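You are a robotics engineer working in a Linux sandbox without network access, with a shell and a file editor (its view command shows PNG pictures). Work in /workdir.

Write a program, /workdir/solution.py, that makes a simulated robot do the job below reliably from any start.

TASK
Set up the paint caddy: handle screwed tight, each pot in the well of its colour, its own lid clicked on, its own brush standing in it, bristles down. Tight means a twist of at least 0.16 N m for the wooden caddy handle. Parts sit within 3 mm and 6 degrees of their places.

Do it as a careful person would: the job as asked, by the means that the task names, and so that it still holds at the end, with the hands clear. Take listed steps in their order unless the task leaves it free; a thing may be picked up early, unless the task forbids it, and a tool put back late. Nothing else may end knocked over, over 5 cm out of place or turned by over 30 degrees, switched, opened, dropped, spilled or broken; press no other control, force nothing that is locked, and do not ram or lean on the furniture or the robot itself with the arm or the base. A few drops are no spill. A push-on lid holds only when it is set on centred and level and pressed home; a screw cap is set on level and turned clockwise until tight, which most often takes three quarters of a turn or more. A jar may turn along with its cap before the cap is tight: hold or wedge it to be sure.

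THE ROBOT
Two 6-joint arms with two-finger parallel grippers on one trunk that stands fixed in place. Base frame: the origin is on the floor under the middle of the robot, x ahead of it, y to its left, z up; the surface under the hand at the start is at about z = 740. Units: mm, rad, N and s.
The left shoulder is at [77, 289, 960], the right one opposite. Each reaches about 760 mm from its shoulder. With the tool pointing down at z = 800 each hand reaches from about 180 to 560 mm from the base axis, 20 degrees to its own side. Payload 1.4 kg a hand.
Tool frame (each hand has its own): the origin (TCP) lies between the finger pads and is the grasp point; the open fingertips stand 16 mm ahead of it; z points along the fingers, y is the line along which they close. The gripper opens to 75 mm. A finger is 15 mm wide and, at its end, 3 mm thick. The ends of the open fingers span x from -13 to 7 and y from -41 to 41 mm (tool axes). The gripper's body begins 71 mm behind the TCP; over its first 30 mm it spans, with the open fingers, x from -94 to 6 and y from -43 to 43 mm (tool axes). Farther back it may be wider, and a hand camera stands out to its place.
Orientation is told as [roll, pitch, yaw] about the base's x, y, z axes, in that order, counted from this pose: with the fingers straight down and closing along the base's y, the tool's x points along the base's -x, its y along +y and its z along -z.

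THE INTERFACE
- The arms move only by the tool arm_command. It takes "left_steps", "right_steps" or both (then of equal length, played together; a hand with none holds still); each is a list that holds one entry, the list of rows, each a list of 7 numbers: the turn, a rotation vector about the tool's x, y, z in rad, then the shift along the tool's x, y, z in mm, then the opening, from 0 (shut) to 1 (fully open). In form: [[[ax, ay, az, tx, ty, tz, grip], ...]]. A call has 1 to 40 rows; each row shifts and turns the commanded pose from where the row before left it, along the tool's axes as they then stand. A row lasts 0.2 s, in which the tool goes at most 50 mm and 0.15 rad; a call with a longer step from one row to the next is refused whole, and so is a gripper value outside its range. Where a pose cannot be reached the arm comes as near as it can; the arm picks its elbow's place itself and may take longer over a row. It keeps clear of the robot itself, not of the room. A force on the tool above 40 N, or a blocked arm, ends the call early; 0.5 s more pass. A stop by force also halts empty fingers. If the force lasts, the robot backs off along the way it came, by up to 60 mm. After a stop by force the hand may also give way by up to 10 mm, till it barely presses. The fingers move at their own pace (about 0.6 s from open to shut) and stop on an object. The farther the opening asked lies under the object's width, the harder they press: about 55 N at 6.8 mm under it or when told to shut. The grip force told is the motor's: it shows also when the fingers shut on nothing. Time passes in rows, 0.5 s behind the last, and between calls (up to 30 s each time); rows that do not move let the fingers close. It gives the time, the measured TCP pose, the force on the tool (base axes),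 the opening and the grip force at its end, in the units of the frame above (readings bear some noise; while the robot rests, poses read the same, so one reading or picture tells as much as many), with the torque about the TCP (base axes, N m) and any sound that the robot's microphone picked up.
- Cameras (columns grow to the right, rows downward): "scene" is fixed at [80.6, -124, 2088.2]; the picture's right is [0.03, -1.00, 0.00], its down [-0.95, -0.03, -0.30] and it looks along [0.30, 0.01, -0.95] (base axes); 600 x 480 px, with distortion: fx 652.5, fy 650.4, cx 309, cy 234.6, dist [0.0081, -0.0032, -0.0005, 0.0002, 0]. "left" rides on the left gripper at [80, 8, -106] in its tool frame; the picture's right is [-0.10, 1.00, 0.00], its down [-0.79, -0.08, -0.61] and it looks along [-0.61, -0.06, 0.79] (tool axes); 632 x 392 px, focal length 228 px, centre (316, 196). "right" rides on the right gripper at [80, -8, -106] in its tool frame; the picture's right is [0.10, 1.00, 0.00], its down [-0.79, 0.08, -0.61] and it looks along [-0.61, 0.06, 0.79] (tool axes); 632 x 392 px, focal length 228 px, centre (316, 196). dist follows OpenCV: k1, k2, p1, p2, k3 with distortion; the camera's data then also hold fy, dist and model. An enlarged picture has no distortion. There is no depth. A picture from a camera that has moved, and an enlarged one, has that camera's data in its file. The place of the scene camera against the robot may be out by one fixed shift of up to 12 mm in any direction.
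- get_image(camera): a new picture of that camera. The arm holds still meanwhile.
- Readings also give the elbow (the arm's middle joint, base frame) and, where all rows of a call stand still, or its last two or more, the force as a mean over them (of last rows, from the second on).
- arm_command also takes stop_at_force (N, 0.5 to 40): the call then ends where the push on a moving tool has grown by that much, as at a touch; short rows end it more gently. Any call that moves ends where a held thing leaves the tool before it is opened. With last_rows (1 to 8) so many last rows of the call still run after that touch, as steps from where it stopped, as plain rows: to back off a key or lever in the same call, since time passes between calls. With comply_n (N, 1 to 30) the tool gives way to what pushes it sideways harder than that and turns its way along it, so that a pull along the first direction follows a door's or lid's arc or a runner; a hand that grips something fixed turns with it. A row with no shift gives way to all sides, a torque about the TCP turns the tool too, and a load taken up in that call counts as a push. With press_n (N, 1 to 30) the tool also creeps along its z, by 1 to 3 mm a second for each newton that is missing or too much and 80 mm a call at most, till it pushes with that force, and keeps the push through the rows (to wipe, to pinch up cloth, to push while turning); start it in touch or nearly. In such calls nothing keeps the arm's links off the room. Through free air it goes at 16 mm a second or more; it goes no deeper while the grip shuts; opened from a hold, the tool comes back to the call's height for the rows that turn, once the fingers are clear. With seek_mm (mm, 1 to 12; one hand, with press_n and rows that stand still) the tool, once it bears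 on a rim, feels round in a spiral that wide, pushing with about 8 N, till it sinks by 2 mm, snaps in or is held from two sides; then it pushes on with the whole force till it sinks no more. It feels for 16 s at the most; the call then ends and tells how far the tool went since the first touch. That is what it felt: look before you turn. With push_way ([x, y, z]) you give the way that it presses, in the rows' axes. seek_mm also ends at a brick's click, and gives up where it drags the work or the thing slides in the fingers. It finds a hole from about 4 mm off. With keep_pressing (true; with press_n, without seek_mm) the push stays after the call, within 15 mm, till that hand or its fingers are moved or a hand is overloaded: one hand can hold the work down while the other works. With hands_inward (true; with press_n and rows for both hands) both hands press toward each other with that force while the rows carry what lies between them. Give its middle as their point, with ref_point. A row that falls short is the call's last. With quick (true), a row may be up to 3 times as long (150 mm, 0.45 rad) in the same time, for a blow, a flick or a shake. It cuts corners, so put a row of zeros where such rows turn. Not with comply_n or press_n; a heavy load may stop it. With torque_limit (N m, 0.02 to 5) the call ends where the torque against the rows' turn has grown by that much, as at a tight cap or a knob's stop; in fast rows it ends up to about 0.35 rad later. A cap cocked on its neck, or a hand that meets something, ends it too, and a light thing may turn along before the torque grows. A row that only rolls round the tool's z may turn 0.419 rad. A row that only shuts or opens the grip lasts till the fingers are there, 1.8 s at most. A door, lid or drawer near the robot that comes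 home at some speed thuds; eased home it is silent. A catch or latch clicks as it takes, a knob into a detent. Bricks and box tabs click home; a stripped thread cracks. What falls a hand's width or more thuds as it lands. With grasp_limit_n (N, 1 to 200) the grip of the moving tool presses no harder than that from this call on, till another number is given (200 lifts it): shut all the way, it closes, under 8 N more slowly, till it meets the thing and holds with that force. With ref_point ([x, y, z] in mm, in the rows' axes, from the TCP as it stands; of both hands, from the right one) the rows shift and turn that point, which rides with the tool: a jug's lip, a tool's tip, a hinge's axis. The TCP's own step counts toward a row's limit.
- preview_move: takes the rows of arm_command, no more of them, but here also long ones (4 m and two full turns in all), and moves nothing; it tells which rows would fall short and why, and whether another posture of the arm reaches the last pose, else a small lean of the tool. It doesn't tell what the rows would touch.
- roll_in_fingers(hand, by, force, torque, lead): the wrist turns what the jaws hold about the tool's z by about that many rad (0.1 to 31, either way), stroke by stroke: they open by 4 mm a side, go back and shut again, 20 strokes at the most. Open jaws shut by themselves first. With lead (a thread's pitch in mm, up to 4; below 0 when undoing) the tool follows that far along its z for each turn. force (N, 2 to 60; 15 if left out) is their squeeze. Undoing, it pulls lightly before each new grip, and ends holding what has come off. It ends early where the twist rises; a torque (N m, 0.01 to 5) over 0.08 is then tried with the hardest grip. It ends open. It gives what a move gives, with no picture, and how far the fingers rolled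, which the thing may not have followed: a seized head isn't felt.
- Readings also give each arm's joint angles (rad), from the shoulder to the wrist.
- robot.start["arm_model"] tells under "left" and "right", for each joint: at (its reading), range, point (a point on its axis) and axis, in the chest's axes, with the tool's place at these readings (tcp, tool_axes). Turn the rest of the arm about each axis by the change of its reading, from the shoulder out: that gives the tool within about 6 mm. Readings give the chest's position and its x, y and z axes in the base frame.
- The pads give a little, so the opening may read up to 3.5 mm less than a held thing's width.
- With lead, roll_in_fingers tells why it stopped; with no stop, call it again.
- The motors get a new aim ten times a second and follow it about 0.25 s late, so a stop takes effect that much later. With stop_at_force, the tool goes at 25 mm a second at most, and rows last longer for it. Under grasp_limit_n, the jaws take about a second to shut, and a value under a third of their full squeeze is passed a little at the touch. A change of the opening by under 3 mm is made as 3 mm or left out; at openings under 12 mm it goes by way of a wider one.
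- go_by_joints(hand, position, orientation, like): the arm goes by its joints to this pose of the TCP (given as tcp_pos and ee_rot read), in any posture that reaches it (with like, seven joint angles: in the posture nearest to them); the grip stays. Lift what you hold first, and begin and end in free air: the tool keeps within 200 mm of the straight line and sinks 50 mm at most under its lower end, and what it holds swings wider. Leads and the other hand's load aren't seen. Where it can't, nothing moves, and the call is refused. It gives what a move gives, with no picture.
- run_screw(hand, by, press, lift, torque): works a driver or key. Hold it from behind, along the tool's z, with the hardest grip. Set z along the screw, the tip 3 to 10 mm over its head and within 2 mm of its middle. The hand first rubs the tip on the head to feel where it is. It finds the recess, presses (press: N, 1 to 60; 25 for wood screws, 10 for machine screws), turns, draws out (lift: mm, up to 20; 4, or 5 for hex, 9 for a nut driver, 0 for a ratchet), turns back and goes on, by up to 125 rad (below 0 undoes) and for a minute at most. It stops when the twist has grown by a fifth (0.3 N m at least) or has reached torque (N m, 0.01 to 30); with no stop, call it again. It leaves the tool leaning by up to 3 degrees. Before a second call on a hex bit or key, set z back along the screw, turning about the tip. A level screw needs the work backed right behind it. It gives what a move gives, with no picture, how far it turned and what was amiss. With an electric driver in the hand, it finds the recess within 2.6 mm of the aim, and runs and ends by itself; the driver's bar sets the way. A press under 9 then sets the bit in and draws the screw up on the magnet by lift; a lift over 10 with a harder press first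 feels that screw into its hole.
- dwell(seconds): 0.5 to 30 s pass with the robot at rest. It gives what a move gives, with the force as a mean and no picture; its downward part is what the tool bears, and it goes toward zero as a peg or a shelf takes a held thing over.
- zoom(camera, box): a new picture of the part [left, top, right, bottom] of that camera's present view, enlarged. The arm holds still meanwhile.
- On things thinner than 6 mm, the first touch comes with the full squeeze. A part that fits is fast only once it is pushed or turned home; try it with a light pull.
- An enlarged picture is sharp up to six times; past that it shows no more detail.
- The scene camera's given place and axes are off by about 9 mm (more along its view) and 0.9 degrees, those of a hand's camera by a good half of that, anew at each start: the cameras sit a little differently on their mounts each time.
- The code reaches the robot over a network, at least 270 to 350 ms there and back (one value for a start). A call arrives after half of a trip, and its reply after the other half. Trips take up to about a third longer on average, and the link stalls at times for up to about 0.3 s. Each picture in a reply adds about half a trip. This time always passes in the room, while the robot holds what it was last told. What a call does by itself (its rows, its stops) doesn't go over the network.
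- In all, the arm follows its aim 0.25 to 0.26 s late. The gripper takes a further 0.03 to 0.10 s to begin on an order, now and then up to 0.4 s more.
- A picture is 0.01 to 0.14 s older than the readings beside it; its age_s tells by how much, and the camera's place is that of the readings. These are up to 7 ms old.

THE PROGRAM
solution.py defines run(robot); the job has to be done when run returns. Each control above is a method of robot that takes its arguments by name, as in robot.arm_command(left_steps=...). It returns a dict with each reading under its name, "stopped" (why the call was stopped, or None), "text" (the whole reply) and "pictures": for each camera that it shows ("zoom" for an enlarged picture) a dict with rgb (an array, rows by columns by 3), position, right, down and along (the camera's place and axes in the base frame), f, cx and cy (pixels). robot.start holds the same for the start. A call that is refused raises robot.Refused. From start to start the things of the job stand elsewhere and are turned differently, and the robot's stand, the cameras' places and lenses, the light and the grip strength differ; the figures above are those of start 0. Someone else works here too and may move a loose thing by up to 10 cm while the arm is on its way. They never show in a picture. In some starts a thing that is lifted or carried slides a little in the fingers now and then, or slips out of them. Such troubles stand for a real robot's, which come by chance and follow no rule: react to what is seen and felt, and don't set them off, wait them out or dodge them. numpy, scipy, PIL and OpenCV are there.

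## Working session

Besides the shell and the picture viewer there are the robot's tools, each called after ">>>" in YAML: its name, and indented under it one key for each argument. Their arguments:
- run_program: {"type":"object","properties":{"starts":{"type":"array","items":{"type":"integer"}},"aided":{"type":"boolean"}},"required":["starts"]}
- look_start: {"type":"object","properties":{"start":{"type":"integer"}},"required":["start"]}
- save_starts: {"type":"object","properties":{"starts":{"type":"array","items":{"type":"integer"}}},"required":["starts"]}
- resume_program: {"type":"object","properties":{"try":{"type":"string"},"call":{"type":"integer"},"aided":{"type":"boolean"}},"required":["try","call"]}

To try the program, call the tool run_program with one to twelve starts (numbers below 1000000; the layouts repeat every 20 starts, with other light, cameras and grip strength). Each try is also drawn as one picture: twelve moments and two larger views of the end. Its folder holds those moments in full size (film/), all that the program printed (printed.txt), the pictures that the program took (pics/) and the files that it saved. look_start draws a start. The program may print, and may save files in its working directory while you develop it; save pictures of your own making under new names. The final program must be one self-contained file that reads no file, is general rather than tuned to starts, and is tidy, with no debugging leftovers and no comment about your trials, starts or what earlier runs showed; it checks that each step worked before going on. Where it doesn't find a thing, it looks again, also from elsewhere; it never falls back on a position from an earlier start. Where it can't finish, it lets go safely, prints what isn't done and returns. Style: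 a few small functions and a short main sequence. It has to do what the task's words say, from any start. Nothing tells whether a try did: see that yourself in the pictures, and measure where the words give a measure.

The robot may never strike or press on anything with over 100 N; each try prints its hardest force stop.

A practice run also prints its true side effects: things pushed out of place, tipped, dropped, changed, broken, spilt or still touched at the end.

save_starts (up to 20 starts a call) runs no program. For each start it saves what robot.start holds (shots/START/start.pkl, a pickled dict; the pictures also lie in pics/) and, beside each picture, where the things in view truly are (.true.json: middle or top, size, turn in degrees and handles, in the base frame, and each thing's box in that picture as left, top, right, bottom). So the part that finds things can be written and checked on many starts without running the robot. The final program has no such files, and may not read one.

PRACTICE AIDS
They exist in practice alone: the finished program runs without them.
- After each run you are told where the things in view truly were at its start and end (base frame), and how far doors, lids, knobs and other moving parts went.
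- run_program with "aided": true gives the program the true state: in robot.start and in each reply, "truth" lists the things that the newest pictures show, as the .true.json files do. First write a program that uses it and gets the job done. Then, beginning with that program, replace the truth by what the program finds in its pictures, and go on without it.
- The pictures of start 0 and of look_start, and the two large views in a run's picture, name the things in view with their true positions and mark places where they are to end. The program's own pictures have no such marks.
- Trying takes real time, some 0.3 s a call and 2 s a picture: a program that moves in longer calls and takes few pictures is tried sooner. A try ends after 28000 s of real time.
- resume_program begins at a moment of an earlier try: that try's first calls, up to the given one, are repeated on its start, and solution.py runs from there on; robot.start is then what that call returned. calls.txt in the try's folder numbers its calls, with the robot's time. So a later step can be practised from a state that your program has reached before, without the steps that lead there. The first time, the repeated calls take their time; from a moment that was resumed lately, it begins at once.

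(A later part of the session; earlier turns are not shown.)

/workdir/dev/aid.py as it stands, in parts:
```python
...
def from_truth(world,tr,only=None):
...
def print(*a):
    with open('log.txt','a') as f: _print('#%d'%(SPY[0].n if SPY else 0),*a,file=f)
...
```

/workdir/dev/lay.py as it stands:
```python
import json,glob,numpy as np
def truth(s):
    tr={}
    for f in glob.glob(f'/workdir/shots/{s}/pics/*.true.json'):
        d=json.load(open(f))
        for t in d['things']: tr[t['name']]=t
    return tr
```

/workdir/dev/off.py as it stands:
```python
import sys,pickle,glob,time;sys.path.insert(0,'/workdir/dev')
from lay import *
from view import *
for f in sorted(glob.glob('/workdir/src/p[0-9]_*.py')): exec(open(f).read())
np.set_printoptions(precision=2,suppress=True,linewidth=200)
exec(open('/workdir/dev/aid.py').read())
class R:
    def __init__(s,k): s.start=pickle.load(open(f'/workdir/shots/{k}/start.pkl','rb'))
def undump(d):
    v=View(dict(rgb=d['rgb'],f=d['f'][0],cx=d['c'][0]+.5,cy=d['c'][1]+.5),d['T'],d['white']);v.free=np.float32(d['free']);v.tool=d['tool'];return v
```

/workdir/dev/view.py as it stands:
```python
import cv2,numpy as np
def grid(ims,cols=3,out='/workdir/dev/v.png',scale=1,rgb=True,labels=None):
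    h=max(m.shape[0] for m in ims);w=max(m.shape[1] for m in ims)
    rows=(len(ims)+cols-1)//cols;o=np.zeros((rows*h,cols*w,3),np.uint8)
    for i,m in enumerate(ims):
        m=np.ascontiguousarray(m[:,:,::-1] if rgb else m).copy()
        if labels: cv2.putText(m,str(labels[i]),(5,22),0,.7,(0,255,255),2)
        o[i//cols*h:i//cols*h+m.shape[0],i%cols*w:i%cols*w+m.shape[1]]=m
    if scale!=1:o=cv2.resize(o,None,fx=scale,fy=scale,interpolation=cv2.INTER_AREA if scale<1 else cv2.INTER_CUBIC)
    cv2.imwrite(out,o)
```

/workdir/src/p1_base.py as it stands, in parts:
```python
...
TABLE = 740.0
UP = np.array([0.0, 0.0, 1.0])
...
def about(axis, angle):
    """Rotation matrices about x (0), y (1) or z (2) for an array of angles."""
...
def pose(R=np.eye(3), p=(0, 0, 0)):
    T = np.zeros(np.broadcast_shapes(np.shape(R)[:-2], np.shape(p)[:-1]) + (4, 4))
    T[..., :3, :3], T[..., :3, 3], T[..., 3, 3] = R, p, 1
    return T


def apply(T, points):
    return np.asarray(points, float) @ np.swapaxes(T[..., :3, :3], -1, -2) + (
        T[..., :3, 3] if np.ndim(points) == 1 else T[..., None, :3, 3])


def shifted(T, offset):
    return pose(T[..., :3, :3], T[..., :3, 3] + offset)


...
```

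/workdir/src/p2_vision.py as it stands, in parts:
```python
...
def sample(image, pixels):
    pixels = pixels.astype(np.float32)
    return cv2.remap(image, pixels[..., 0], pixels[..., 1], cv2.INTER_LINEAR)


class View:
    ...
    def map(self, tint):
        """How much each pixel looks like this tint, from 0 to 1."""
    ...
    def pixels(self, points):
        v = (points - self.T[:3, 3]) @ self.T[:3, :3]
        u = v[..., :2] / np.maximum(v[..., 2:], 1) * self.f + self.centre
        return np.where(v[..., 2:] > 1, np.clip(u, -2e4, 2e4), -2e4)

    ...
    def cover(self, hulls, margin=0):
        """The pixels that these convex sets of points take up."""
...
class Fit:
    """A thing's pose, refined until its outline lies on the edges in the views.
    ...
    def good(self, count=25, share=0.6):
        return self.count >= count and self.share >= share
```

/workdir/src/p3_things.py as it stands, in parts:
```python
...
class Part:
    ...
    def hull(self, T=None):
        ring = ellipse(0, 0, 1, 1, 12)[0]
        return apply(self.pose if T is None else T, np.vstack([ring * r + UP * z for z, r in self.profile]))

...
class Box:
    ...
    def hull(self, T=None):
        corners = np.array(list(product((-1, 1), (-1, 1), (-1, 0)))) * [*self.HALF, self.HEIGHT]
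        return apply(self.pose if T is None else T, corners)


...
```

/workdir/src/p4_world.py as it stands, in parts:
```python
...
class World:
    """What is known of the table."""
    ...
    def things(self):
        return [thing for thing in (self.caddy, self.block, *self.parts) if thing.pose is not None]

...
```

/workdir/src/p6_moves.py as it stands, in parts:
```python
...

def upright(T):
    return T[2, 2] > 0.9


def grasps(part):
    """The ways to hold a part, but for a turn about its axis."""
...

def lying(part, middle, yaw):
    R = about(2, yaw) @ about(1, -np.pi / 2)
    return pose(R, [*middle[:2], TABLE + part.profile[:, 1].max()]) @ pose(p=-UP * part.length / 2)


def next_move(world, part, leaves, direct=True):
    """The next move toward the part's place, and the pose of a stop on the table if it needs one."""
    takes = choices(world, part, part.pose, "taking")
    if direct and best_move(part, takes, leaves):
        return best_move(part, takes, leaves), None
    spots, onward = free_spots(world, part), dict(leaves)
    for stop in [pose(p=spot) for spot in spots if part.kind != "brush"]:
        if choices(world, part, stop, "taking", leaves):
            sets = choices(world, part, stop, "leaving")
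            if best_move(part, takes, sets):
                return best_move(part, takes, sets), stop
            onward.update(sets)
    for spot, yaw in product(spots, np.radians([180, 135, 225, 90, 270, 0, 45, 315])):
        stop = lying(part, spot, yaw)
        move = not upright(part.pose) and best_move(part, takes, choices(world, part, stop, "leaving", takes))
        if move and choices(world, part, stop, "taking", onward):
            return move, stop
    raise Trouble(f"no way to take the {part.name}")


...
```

```bash
cd /workdir; grep -h -E "check|caddy" runs/016*/log.txt; cat > src/p5_survey.py <<'E'


# ---------------------------------------------------------------- finding things

CELL = 4.0
LEVELS = TABLE + np.array([7, 17, 37, 55, 90, 135])
GRID = np.stack(np.meshgrid(np.arange(100, 860, CELL), np.arange(-760, 860, CELL), LEVELS), -1)


def lying(part, middle, yaw):
    R = about(2, yaw) @ about(1, -np.pi / 2)
    return pose(R, [*middle[:2], TABLE + part.profile[:, 1].max()]) @ pose(p=-UP * part.length / 2)


def upright(T):
    return T[2, 2] > 0.9


def rests(thing, fallen):
    """The poses in which a thing may rest over the origin of the table."""
    yaws = np.radians(np.arange(0, 360, 12))
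    if thing.kind == "block":
        return pose(about(2, yaws / 2), UP * (TABLE + thing.HEIGHT))
    standing = [pose(p=UP * (TABLE + 8 * (thing.kind == "brush")))]
    return standing + [lying(thing, (0, 0), yaw) for yaw in yaws if fallen or thing.kind == "handle"]


def play(T, across):
    """How far a resting thing may be off along and about its own axes."""
    if abs(T[2, 2]) > 0.9:
        return np.array([across, across, 1, 0.01, 0.01, 0.1])
    level = 1 - abs(T[2, :3])
    return np.r_[1 + across * level, 0.15 - 0.12 * level[:2], 0]


def evidence(views, tint, known):
    """How much each point of the grid looks like this tint, in the views that show it."""
    total, weight = np.zeros((2, *GRID.shape[:3]))
    for view in views:
        free = view.free * ~view.cover([thing.hull() for thing in known], 1)
        u = view.pixels(GRID).reshape(len(GRID), -1, 2)
        seen = sample(free, u).reshape(total.shape) * (400 / norm(GRID - view.T[:3, 3], axis=-1)) ** 2
        total += seen * sample(view.map(tint), u).reshape(total.shape)
        weight += seen
    return np.float32(total / (weight + 0.2))


def locate(thing, views, known, fallen=False):
    """The pose at which a thing best fills the evidence of its tint and fits the views, or None."""
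    volume, half = evidence(views, thing.tint, known) ** 2, 28
    near = np.stack(np.meshgrid(*[np.arange(-half, half + 1) * CELL] * 2, LEVELS), -1)
    scores = []
    for T in rests(thing, fallen):
        depth = thing.depth(apply(inv(T), near))
        inside, around = depth < -1, (depth > 4) & (depth < 22)
        stencil = np.float32(inside / inside.sum() - around / around.sum())
        scores.append(sum(cv2.matchTemplate(volume[..., k], stencil[..., k], cv2.TM_CCORR) for k in range(len(LEVELS))))
    scores, fits = np.array(scores), []
    for _ in range(3):
        k, j, i = np.unravel_index(np.argmax(scores), scores.shape)
        if scores[k, j, i] < 0.15:
            break
        guess = shifted(rests(thing, fallen)[k], GRID[j + half, i + half, 0] * [1, 1, 0])
        nearest = sorted(views, key=lambda view: norm(view.T[:3, 3] - guess[:3, 3]))[:6]
        fits.append(Fit(thing, nearest, guess, play(guess, 8), 10, known))
        fits[-1].score = scores[k, j, i]  # DEV
        scores[:, max(j - 6, 0):j + 7, max(i - 6, 0):i + 7] = 0
    print('locate', thing.name, [(round(float(f.score), 2), f.count, round(float(f.share), 2)) for f in fits])  # DEV
    fits = [fit for fit in fits if fit.good(30, 0.6)]
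    return max(fits, key=lambda fit: fit.count * fit.share).pose if fits else None
E
python3 - <<'E'
p='/workdir/src/p6_moves.py';s=open(p).read()
s=s.replace('''def upright(T):
    return T[2, 2] > 0.9


''','')
a=s.index("def lying(");b=s.index("def next_move(");s=s[:a]+s[b:]
open(p,'w').write(s)
E
cat > dev/sv.py <<'E'
exec(open('/workdir/dev/off.py').read())
verbose='-v' in sys.argv
P=print
if not verbose: print=lambda *a:None
for d in [a for a in sys.argv[1:] if a!='-v']:
  for f in sorted(glob.glob('/workdir/runs/'+d+'*/views.pkl')):
    V,C,tr=pickle.load(open(f,'rb'));views=[undump(v) for v in V]
    w=World([]);w.caddy.pose=C;t=World([]);from_truth(t,tr);D=t.caddy.pose@inv(C);t0=time.time();o=[]
    for th,tt in zip([w.block,*w.brushes,*w.pots,*w.lids,w.handle],[t.block,*t.brushes,*t.pots,*t.lids,t.handle]):
        th.pose=locate(th,views,w.things())
        if th.pose is None:o.append(th.name+' NONE');continue
        e=(D@th.pose)[:3,3]-tt.pose[:3,3];k=0 if th.kind=='block' else 2
        o.append('%s %.0f,%.0f,%.0f/%.0f'%(th.kind[0],*e,np.degrees(np.arccos(min(1,abs((D@th.pose)[:3,k]@tt.pose[:3,k]) if k==0 else (D@th.pose)[:3,k]@tt.pose[:3,k])))))
    P(f.split('/')[3],*o,round(time.time()-t0,1))
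E
python3 dev/sv.py 016_start0 -v; python3 dev/sv.py 015 016
```

```text
#53 check 173 0.9774011299435028 [-0.6  0.9 -0.2  0.  -0.   0. ]
#53 caddy [535.1 -69.4 772. ] -91.1 ([535.0, -65.0, 764.0], -91.0, 0)
#53 check 240 1.00418410041841 [ 0.5 -0.9 -0.8 -0.   0.  -0. ]
#53 caddy [469.  110.6 772. ] -84.6 ([463.0, 111.0, 764.0], -85.0, 0)
#53 check 160 1.0 [ 0.1 -0.7 -0.1 -0.   0.  -0. ]
#53 caddy [437.  247.8 772. ] -90.4 ([430.0, 250.0, 764.0], -90.0, 0)
#53 check 156 0.9873417721518988 [-0.7  0.4  0.4 -0.  -0.   0. ]
#53 caddy [478.4  -3.7 772. ] -90.4 ([480.0, 0.0, 764.0], -90.0, 0)
#53 check 156 0.975 [ 0.6  0.1 -0.5 -0.  -0.  -0. ]
#53 caddy [476.3  53.7 772. ] -96.9 ([482.0, 53.0, 764.0], -97.0, 0)
#53 check 157 0.98125 [-0.4 -0.1 -0.1 -0.   0.   0. ]
#53 caddy [482.9  33.6 772. ] -77.2 ([485.0, 33.0, 764.0], -77.0, 0)
locate brush block [(0.47, 334, 0.85), (0.38, 206, 0.56), (0.34, 207, 0.5)]
locate red brush [(0.37, 145, 0.78), (0.26, 53, 0.11), (0.17, 37, 0.17)]
locate yellow brush [(0.45, 248, 1.02)]
locate green brush [(0.45, 356, 1.0), (0.2, 36, 0.09)]
locate blue brush [(0.44, 239, 1.01), (0.27, 0, 0.0), (0.27, 67, 0.34)]
locate red pot [(0.79, 445, 0.99), (0.43, 143, 0.33), (0.17, 128, 0.29)]
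locate yellow pot [(0.77, 370, 1.0), (0.6, 114, 0.46), (0.21, 370, 1.0)]
locate green pot [(0.72, 440, 0.95), (0.61, 122, 0.38), (0.2, 39, 0.07)]
locate blue pot [(0.73, 273, 1.0), (0.45, 188, 0.31)]
locate red lid [(0.78, 337, 1.02), (0.27, 337, 1.02), (0.24, 337, 1.01)]
locate yellow lid [(0.77, 178, 0.98), (0.19, 23, 0.11), (0.18, 25, 0.17)]
locate green lid [(0.77, 239, 0.98), (0.21, 14, 0.09), (0.17, 26, 0.08)]
locate blue lid [(0.8, 420, 0.98), (0.29, 420, 0.98), (0.22, 440, 0.99)]
locate brown handle [(0.83, 674, 0.97), (0.45, 243, 0.33), (0.42, 139, 0.22)]
016_start0 b 0,1,-2/0 b 0,1,-1/0 b -0,1,-1/0 b -0,-0,-1/0 b 1,2,-1/0 p 2,1,-1/0 p 2,0,-2/0 p 3,1,-2/1 p 2,1,-2/0 l 0,-0,0/1 l 1,1,-0/0 l 1,2,1/0 l 0,1,1/1 h 2,0,0/1 14.2
015_start13 b 3,-1,-1/1 b 3,-1,-1/0 b 4,-2,-1/0 b 5,-2,-1/0 b 2,-2,-1/0 p -1,-2,-0/1 p 1,1,-3/1 p 0,0,-2/1 p 0,-1,-2/0 l 1,-2,0/0 l -1,-0,-1/0 l 1,-2,2/0 l 1,-2,2/0 h 2,-1,-0/1 15.5
015_start6 b -1,1,-0/0 b 0,2,-1/0 b 1,1,-2/0 b 1,1,-1/0 b 0,2,0/0 p -1,1,-2/0 p 1,2,-3/1 p 1,2,-3/0 p 0,1,-1/0 l 1,1,-1/0 l -1,1,0/1 l -0,1,0/0 l -1,1,1/0 h -1,1,2/1 13.7
015_start8 b 0,0,-1/1 b -0,1,-2/0 b 0,0,-1/0 b -0,0,-1/0 b 1,0,-1/0 p 1,3,-2/0 p 1,2,-1/0 p 1,1,-2/0 p 2,2,-3/0 l 1,2,-1/0 l 1,2,-1/1 l 0,1,-1/0 l 1,1,-1/1 h -0,1,2/3 14.0
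016_start0 b 0,1,-2/0 b 0,1,-1/0 b -0,1,-1/0 b -0,-0,-1/0 b 1,2,-1/0 p 2,1,-1/0 p 2,0,-2/0 p 3,1,-2/1 p 2,1,-2/0 l 0,-0,0/1 l 1,1,-0/0 l 1,2,1/0 l 0,1,1/1 h 2,0,0/1 13.1
016_start10 b -1,-1,-1/1 b -2,-1,-1/0 b -1,-0,-1/0 b -2,-1,-1/0 b -0,-0,-1/0 p 4,2,-3/1 p 3,-0,-1/1 p 0,1,-2/1 p 0,-1,-0/0 l -0,-1,-0/1 l 0,2,-0/0 l -0,1,-1/0 l 3,-1,-1/1 h -2,-2,-1/1 15.8
016_start14 b 1,-0,-1/0 b 0,-1,-1/0 b 0,-1,-1/0 b -0,-1,-0/0 b 1,-1,-1/0 p 1,0,-2/0 p 0,-0,-1/1 p 2,2,-2/0 p -0,-0,-1/0 l -0,-0,0/1 l -1,0,-0/0 l 0,-1,0/0 l -0,0,-0/0 h 0,0,-1/1 15.7
016_start24 b 1,-1,-2/0 b 1,-0,-2/0 b 1,-0,-2/0 b 1,-0,-2/0 b 0,1,-1/0 p 2,1,-2/1 p -1,-0,-0/1 p 2,1,-3/1 p 0,0,-1/0 l 1,0,-0/0 l 1,0,-0/1 l 1,-0,-1/0 l 1,-0,-1/0 h 1,-1,-0/0 15.2
016_start37 b -2,-1,0/0 b -2,-1,-1/0 b -0,-2,-0/1 b -0,-2,-0/0 b 0,-0,-1/1 p -0,2,-3/1 p 0,1,-1/1 p 1,-1,-1/0 p 1,1,-2/1 l -1,-0,-2/0 l -1,1,-0/0 l -0,-1,0/0 l -0,-1,-1/0 h -4,-1,2/3 15.5
016_start9 b 3,1,-1/1 b 3,0,-0/0 b 2,1,-1/0 b 6,0,-2/0 b 2,1,0/0 p -1,1,-3/0 p -1,0,-3/1 p 1,2,-0/0 p -2,2,-1/0 l 1,-2,-1/0 l -0,2,-1/1 l 3,-2,-1/0 l -2,-0,-2/0 h 2,-1,-1/1 15.2
```

```bash
cd /workdir; grep -h -E "^turn|^push|^down" runs/013_start2/log.txt | cut -c1-130 | head -70; grep -h -A22 -m1 "heard" runs/014_start2/replies.txt | cut -c1-150 | head -5; grep -h -B22 -m1 -i "blocked" runs/014_start2/replies.txt | cut -c1-250 | grep -v right_ ; grep -h -m1 -A3 -i "blocked" runs/014_start2/replies.txt | cut -c1-250
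```

```text
down [-0.   0.5 10. ] [ 0.3 -0.1  0.4]
push [0.2 0.4 3.3] [-0.6 -0.1  1.7]
push [0.4 0.4 2.6] [-0.7 -0.5  5.3]
push [0.8 0.5 3.6] [ 0.8 -1.6  4.1]
turn 0 [-0.2  0.6 -0.8] [ 0.2 -0.2  0.4] [-2.4  1.4  1.4] [4. 4. 7.] None 105.2
turn 1 [0.  1.  0.1] [ 0.4 -0.   0.3] [-2.9  1.8  2.1] [ 2. -4.  6.] None 105.1
turn 2 [-0.   1.5 -4.8] [0.6 0.  0.1] [-2.3  1.   1.7] [  1. -19.   8.] None 105.0
turn 3 [ 0.9  2.2 -1.5] [ 0.6 -0.3  0.4] [-2.9  1.8  2.1] [  0. -11.   4.] None 105.1
turn 4 [-0.6  4.9 -4.5] [1.5 0.2 0.3] [-2.8  2.1  1.7] [  2. -14.   2.] None 105.1
turn 5 [ 0.9  3.3 -7.4] [1.1 0.2 0.6] [-1.9  1.3  1. ] [10. -9.  5.] None 105.4
turn 6 [ 0.9  2.9 -2.1] [ 0.6 -0.2  0.5] [-2.8  2.   2.4] [  6. -12.   4.] None 105.3
turn 7 [ 1.1  1.8 -2. ] [ 0.5 -0.2  0.5] [-3.   1.5  2.9] [  0. -17.   6.] None 105.2
turn 8 [ 1.3  2.2 -1.5] [ 0.7 -0.   0.4] [-2.9  1.6  3.1] [  2. -15.   7.] None 105.3
turn 9 [ 1.2  1.4 -2.1] [ 0.6 -0.1  0.5] [-2.8  1.9  2.2] [  0. -14.   5.] None 105.3
turn 10 [ 1.1  3.3 -2.7] [1.1 0.1 0.5] [-2.9  2.4  2.5] [  5. -12.  -1.] None 105.3
turn 11 [ 1.1  1.9 -2. ] [ 0.4 -0.1  0.5] [-2.9  1.8  2.3] [ -2. -21.   8.] None 105.4
turn 12 [ 0.   0.6 -1.4] [ 0.4 -0.1  0.3] [ 2.4 -0.4  4.3] [-7. -7.  9.] None -180.0
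turn 12 [ 0.8  2.4 -0.8] [0.6 0.1 0.9] [ 1.6 -0.5  4.3] [-5. -5.  3.] None 165.6
turn 12 [ 1.   2.5 -0.7] [ 0.6 -0.   0.6] [ 1.6 -1.1  4.2] [ 9. -6.  6.] None 150.4
turn 12 [ 1.1  2.4 -1.2] [ 0.7 -0.3  0.5] [-1.6  1.5  3.6] [-1. -7.  7.] None 135.2
turn 12 [ 1.4  2.5 -1.2] [ 0.4 -0.5  0.5] [-2.4  1.6  3.1] [ 3. -9.  7.] None 120.2
turn 12 [ 1.3  2.9 -1.3] [ 0.6 -0.3  0.7] [-2.6  1.9  2.8] [ 4. -4.  6.] None 105.4
turn 13 [0.5 0.5 0.7] [ 0.5 -0.2  0.4] [ 2.  -0.2  5.2] [-13.  -7.   7.] None -179.9
turn 13 [0.9 2.4 0.4] [0.5 0.  0.7] [ 1.4 -0.5  2.5] [ 1. -4.  2.] None 165.4
turn 13 [1.2 2.3 0.5] [ 0.5 -0.2  0.5] [ 1.5 -0.8  5.1] [-1. -4.  7.] None 150.2
turn 13 [1.6 2.4 1.1] [ 0.4 -0.3  0.6] [-0.3  0.5  2.6] [ 4. -8.  4.] None 135.3
turn 13 [1.3 2.5 0.8] [ 0.5 -0.1  0.6] [-2.7  1.6  3.1] [  4. -13.   5.] None 120.4
turn 13 [1.3 2.5 0.7] [ 0.4 -0.3  0.6] [-2.5  1.7  3.7] [ 6. -9.  7.] None 105.4
turn 14 [-0.4  0.5 -2. ] [ 0.3 -0.   0.5] [ 2.1 -0.6  3.5] [-11.   1.   5.] None -179.7
turn 14 [ 0.8  2.6 -1.1] [0.5 0.2 0.6] [ 1.8 -0.9  4.7] [-4. -3.  1.] None 165.4
turn 14 [ 0.9  2.7 -0.8] [ 0.5 -0.1  0.7] [ 1.7 -0.7  3.3] [-2. -2.  3.] None 150.4
turn 14 [ 0.9  2.6 -1.7] [ 0.5 -0.1  0.5] [-1.6  1.5  3.2] [-1. -7.  4.] None 135.3
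turn 14 [ 1.1  2.9 -1.8] [ 0.5 -0.2  0.5] [-2.7  2.   2.7] [ -3. -11.   6.] None 120.3
turn 14 [ 1.2  3.2 -2.1] [ 0.7 -0.3  0.6] [-2.2  1.8  2.9] [  5. -12.   4.] None 105.4
turn 15 [-0.3  0.6 -1.9] [0.3 0.2 0.4] [ 2.3 -0.1  4.4] [-14.  -3.   9.] None -179.8
turn 15 [ 0.7  2.6 -0.9] [0.4 0.1 0.6] [ 1.1 -0.4  2.1] [-7. -6.  8.] None 165.4
turn 15 [ 0.4  3.5 -2.6] [ 0.5 -0.1  0.6] [ 2.  -0.9  4. ] [7. 1. 7.] None 150.3
turn 15 [ 0.6  3.3 -2.2] [0.7 0.2 0.5] [-2.9  1.9  2.2] [  1. -11.   6.] None 135.3
turn 15 [ 1.   3.4 -2.1] [ 0.5 -0.2  1.4] [-2.2  1.6  2.4] [  8. -13.  21.] None 121.2
turn 15 [ 0.7  3.2 -2.4] [0.4 0.2 2.3] [-2.5  1.3  2.3] [ 1. -9. 34.] None 107.1
turn 16 [-1.6  1.1 -4.2] [0.5 0.4 1.5] [ 1.7 -0.7  3.2] [ 2. -3. 28.] None -178.8
turn 16 [ 1.9  1.4 -4.9] [0.  0.2 2.4] [ 2.1 -1.4  1.8] [-7.  4. 33.] None 167.3
turn 16 [ 4.6 -0.1 -5.2] [-0.5 -0.6  1.8] [ 2.7 -2.   0.1] [11.  6. 23.] None 151.7
turn 16 [ 0.5  0.2 -6.5] [-0.1  0.5  2.7] [-1.4  0.6  0.5] [ 4. -4. 43.] None 137.7
turn 16 [-0.3 -1.8 -6.5] [-0.5  0.4  2.2] [-2.2  0.5  0.8] [ 3. -5. 34.] None 122.2
turn 16 [-1.7 -2.6 -6.8] [-0.7  0.8  1. ] [-2.3  0.2  1. ] [ 2.  2. 15.] None 106.1
turn 17 [-2.8  1.4 -8.3] [0.5 0.8 1.9] [ 2.3 -1.   0.8] [ 0.  0. 32.] None -178.4
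turn 17 [-3.1  3.5 -8.3] [0.5 1.3 2.6] [ 1.7 -1.6  2.3] [ 7.  1. 35.] None 167.4
turn 17 [-4.   5.2 -8.7] [1.1 1.3 1.8] [ 1.8 -0.9  2.3] [ 1. -3. 28.] None 151.6
turn 17 [-4.   6.5 -9.5] [1.1 1.6 2.7] [-2.4  1.5  0.3] [ 4. -2. 38.] None 137.6
turn 17 [-3.4  6.4 -9.4] [1.2 1.  2.9] [-2.1  2.3  0.1] [ 0. -4. 38.] None 122.9
turn 17 [-4.1  7.5 -9.7] [1.5 1.3 2.7] [-2.6  2.1  0.6] [ 2. -7. 33.] None 107.8
turn 18 [-2.   1.4 -0. ] [0.6 0.4 2.3] [ 0.8 -0.7  4. ] [ 5. -1. 41.] None -178.0
turn 18 [-2.9  3.9 -0.6] [0.8 0.6 2. ] [ 0.9 -1.   4.6] [ 4. -3. 29.] None 166.7
turn 18 [-3.9  5.1  0.3] [1.  1.1 2.5] [ 0.7 -0.5  4.8] [ 5. -4. 40.] None 152.3
turn 18 [-4.2  6.5 -0.6] [1.3 1.1 3.1] [-2.6  1.9  3.8] [ -1. -12.  42.] None 137.9
turn 18 [-3.7  7.5 -0.6] [1.5 1.  2.3] [-3.2  2.8  4.5] [ -3. -17.  27.] None 122.2
turn 18 [-2.7  7.5 -0.5] [1.3 1.  2.7] [-3.3  2.4  3.8] [ -2. -14.  34.] None 107.7
turn 19 [-2.6  2.5  0. ] [0.7 0.3 1.8] [ 1.5 -0.1  3.9] [ 2. -4. 36.] None -178.5
turn 19 [-3.8  4.  -0.2] [0.8 1.  1.6] [ 0.7 -0.5  5.4] [ 7. -8. 31.] None 166.3
turn 19 [-4.6  5.1 -0.5] [1.  1.  2.5] [ 0.6 -0.2  5.2] [ 1. -8. 41.] None 152.3
turn 19 [-4.6  5.6 -0.4] [1.2 1.1 3.1] [-3.5  2.7  4.4] [  0. -15.  41.] None 137.9
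turn 19 [-3.6  7.4 -0.4] [1.4 1.1 2.3] [-3.5  2.5  4. ] [ -1. -14.  32.] None 122.3
turn 19 [-2.8  7.2 -0.1] [1.7 0.8 2.8] [-3.3  2.6  4.1] [ -3. -21.  37.] None 107.7
heard: snap
#139 arm_command {'left_steps': 6}
clock: 291.7
left_tcp_pos: [475.6, 169.9, 816.2]
left_ee_rot: [0.03, -0.27, -0.356]
```

```bash
cd /workdir; grep -h -i -E "block|stopp|reach|leave|left the" runs/0*/replies.txt | cut -c1-260 | sort | uniq -c | sort -rn | head; grep -E "^(=====|F|[0-9]+ |relax)" runs/014_start2/log.txt | sed -n '14,60p' | cut -c1-140
```

```text
      1 stopped in row 7 (right hand): the arm was blocked (hand on something outside); the commanded pose is now the measured one
      1 right hand out of reach, approached as far as the arm can: row 4 (row 4: the arm would meet the robot's body; short by 33.0 mm and 0.105 rad)
F3 [-0.2 -0.  -1.6] [0.2 0.1 0.2] [ 0.1 -0.2  4. ] None []
relax [-0.3 -0.6 -1.4] [0.4 0.  0.4] [-1.2  0.3  3.2] None []
===== red lid left 15.0
8 [ 0.3 -0.8  9.3] [ 0.2 -0.2  0. ] [-0.   0.2  2. ] None []
4 [-0.1  0.2  4.4] [-0. -0.  0.] [ 0.2 -0.   0.5] None []
F3 [-0.6  0.8  1. ] [-0.2  0.1 -0. ] [0.2 0.2 2.8] None []
F6 [-0.8  0.3  0.6] [ 0.   0.1 -0. ] [-1.3  0.8  6.2] None []
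F9 [-0.4  0.2 -0.1] [ 0.   0.2 -0. ] [-2.3  1.   9.7] None []
F12 [-0.4  0.2 -1.3] [ 0.   0.1 -0. ] [-0.2  0.6 17.3] None []
F15 [-0.8  0.4 -2.8] [ 0.   0.1 -0. ] [ 0.   1.2 18.6] None ['heard: snap']
F18 [-0.3  0.2 -3.2] [ 0.   0.2 -0. ] [-1.6  1.6 19.6] None []
F22 [-2.2  0.8 -5.9] [ 0.   0.5 -0. ] [-1.1  1.4 24.9] None []
F26 [ -3.2   1.1 -12.9] [ 0.   0.8 -0.1] [-0.2  0.8 26.8] None []
relax [ 0.9 -0.2 -7.8] [ 0.  -0.3 -0.1] [-1.6  1.1 10.1] None []
===== yellow lid left 15.0
8 [-0.7 -0.3  9. ] [-0.  -0.   0.1] [-0.2  0.2  2. ] None []
4 [-0.6 -0.4  8.5] [-0.  -0.   0.1] [-0.5  0.   4.4] None []
F3 [-0.3 -0.5  9.7] [0.1 0.  0.1] [-2.2  0.4  3. ] None []
F6 [-0.7  0.1  8.8] [0. 0. 0.] [ 1.8 -0.6  6.1] None []
F9 [-0.1 -0.2  8.2] [0.1 0.  0. ] [-2.   0.3  8.4] None []
F12 [ 0.2 -1.   6.3] [ 0.2 -0.2 -0. ] [-1.2 -0.1 10.6] None []
F15 [-0.2 -0.3  5.1] [-0.1 -0.2  0. ] [-0.3 -1.5 13.4] None []
F18 [ 0.5 -0.5  4.6] [ 0.1 -0.1 -0.1] [-3.  -0.  18.3] None []
F22 [-1.2 -0.3  2.9] [-0.2 -0.4  0. ] [-0.1 -1.  20.6] None []
F26 [-1.9 -0.3 -6.3] [ 1.1 -0.  -0.6] [-0.2  0.2 23.8] None []
relax [ 1.1 -0.8 -3.2] [ 0.7 -0.4 -0.6] [-1.9  0.1  4.8] None []
===== green lid left 23.0
8 [-0.7  0.3  8.5] [0.1 0.1 0. ] [-0.1  0.   0.7] None []
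4 [0.2 0.1 4.8] [ 0.  -0.3  0.2] [-0.1 -0.1  0.6] None []
F3 [-1.2  1.2  1.2] [-0.   0.4  0.1] [-1.3  1.   0.8] None []
F6 [-0.8  0.8  0.7] [-0.   0.3 -0. ] [-0.7  0.8  5.2] None []
F9 [-1.   1.  -0.5] [-0.   0.4 -0. ] [-1.4  1.4  8.5] None []
F12 [-1.1  1.1 -2.4] [-0.   0.3 -0.1] [-0.2  0.1 16.7] None []
F15 [-1.4  1.4 -4.2] [-0.   0.3 -0.1] [-0.3  0.1 19. ] None ['heard: snap']
F18 [-0.9  1.  -4.9] [-0.   0.3 -0.1] [-1.7  1.8 18.6] None []
F22 [-1.4  1.3 -5. ] [-0.1  0.6 -0.2] [-2.6  2.1 23.1] None []
F26 [ -4.6   4.2 -14.4] [-0.2  1.4  0. ] [-0.6  0.4 27.3] None []
relax [ 0.5  0.7 -4.9] [-0.2 -0.4 -0. ] [-2.6  1.7  8. ] None []
===== red brush right 52.0
60 [-0.5 -0.2 58.3] [-0.   0.4  0. ] [0.  0.4 0.6] None []
30 [ 0.4 -0.3 33.2] [0.2 0.1 0. ] [0.1 0.7 0.8] None []
5 [ 0.5 -0.1  6.5] [ 0. -0.  0.] [-0.1 -0.   1. ] None []
F1 [-0.3 -0.7  1.9] [-0.1  0.4 -0. ] [0.4 0.2 0.9] None []
F2 [-0.3 -1.4 -1. ] [ 0.   0.5 -0. ] [-0.3 -0.1  3.2] None []
relax [-0.1 -1.2 -0.9] [ 0.   0.4 -0. ] [-1.  -0.6  1.5] None []
===== yellow brush right 38.0
60 [ 1.   0.2 59. ] [ 0.1  0.4 -0. ] [2.  1.6 0.1] None []
```

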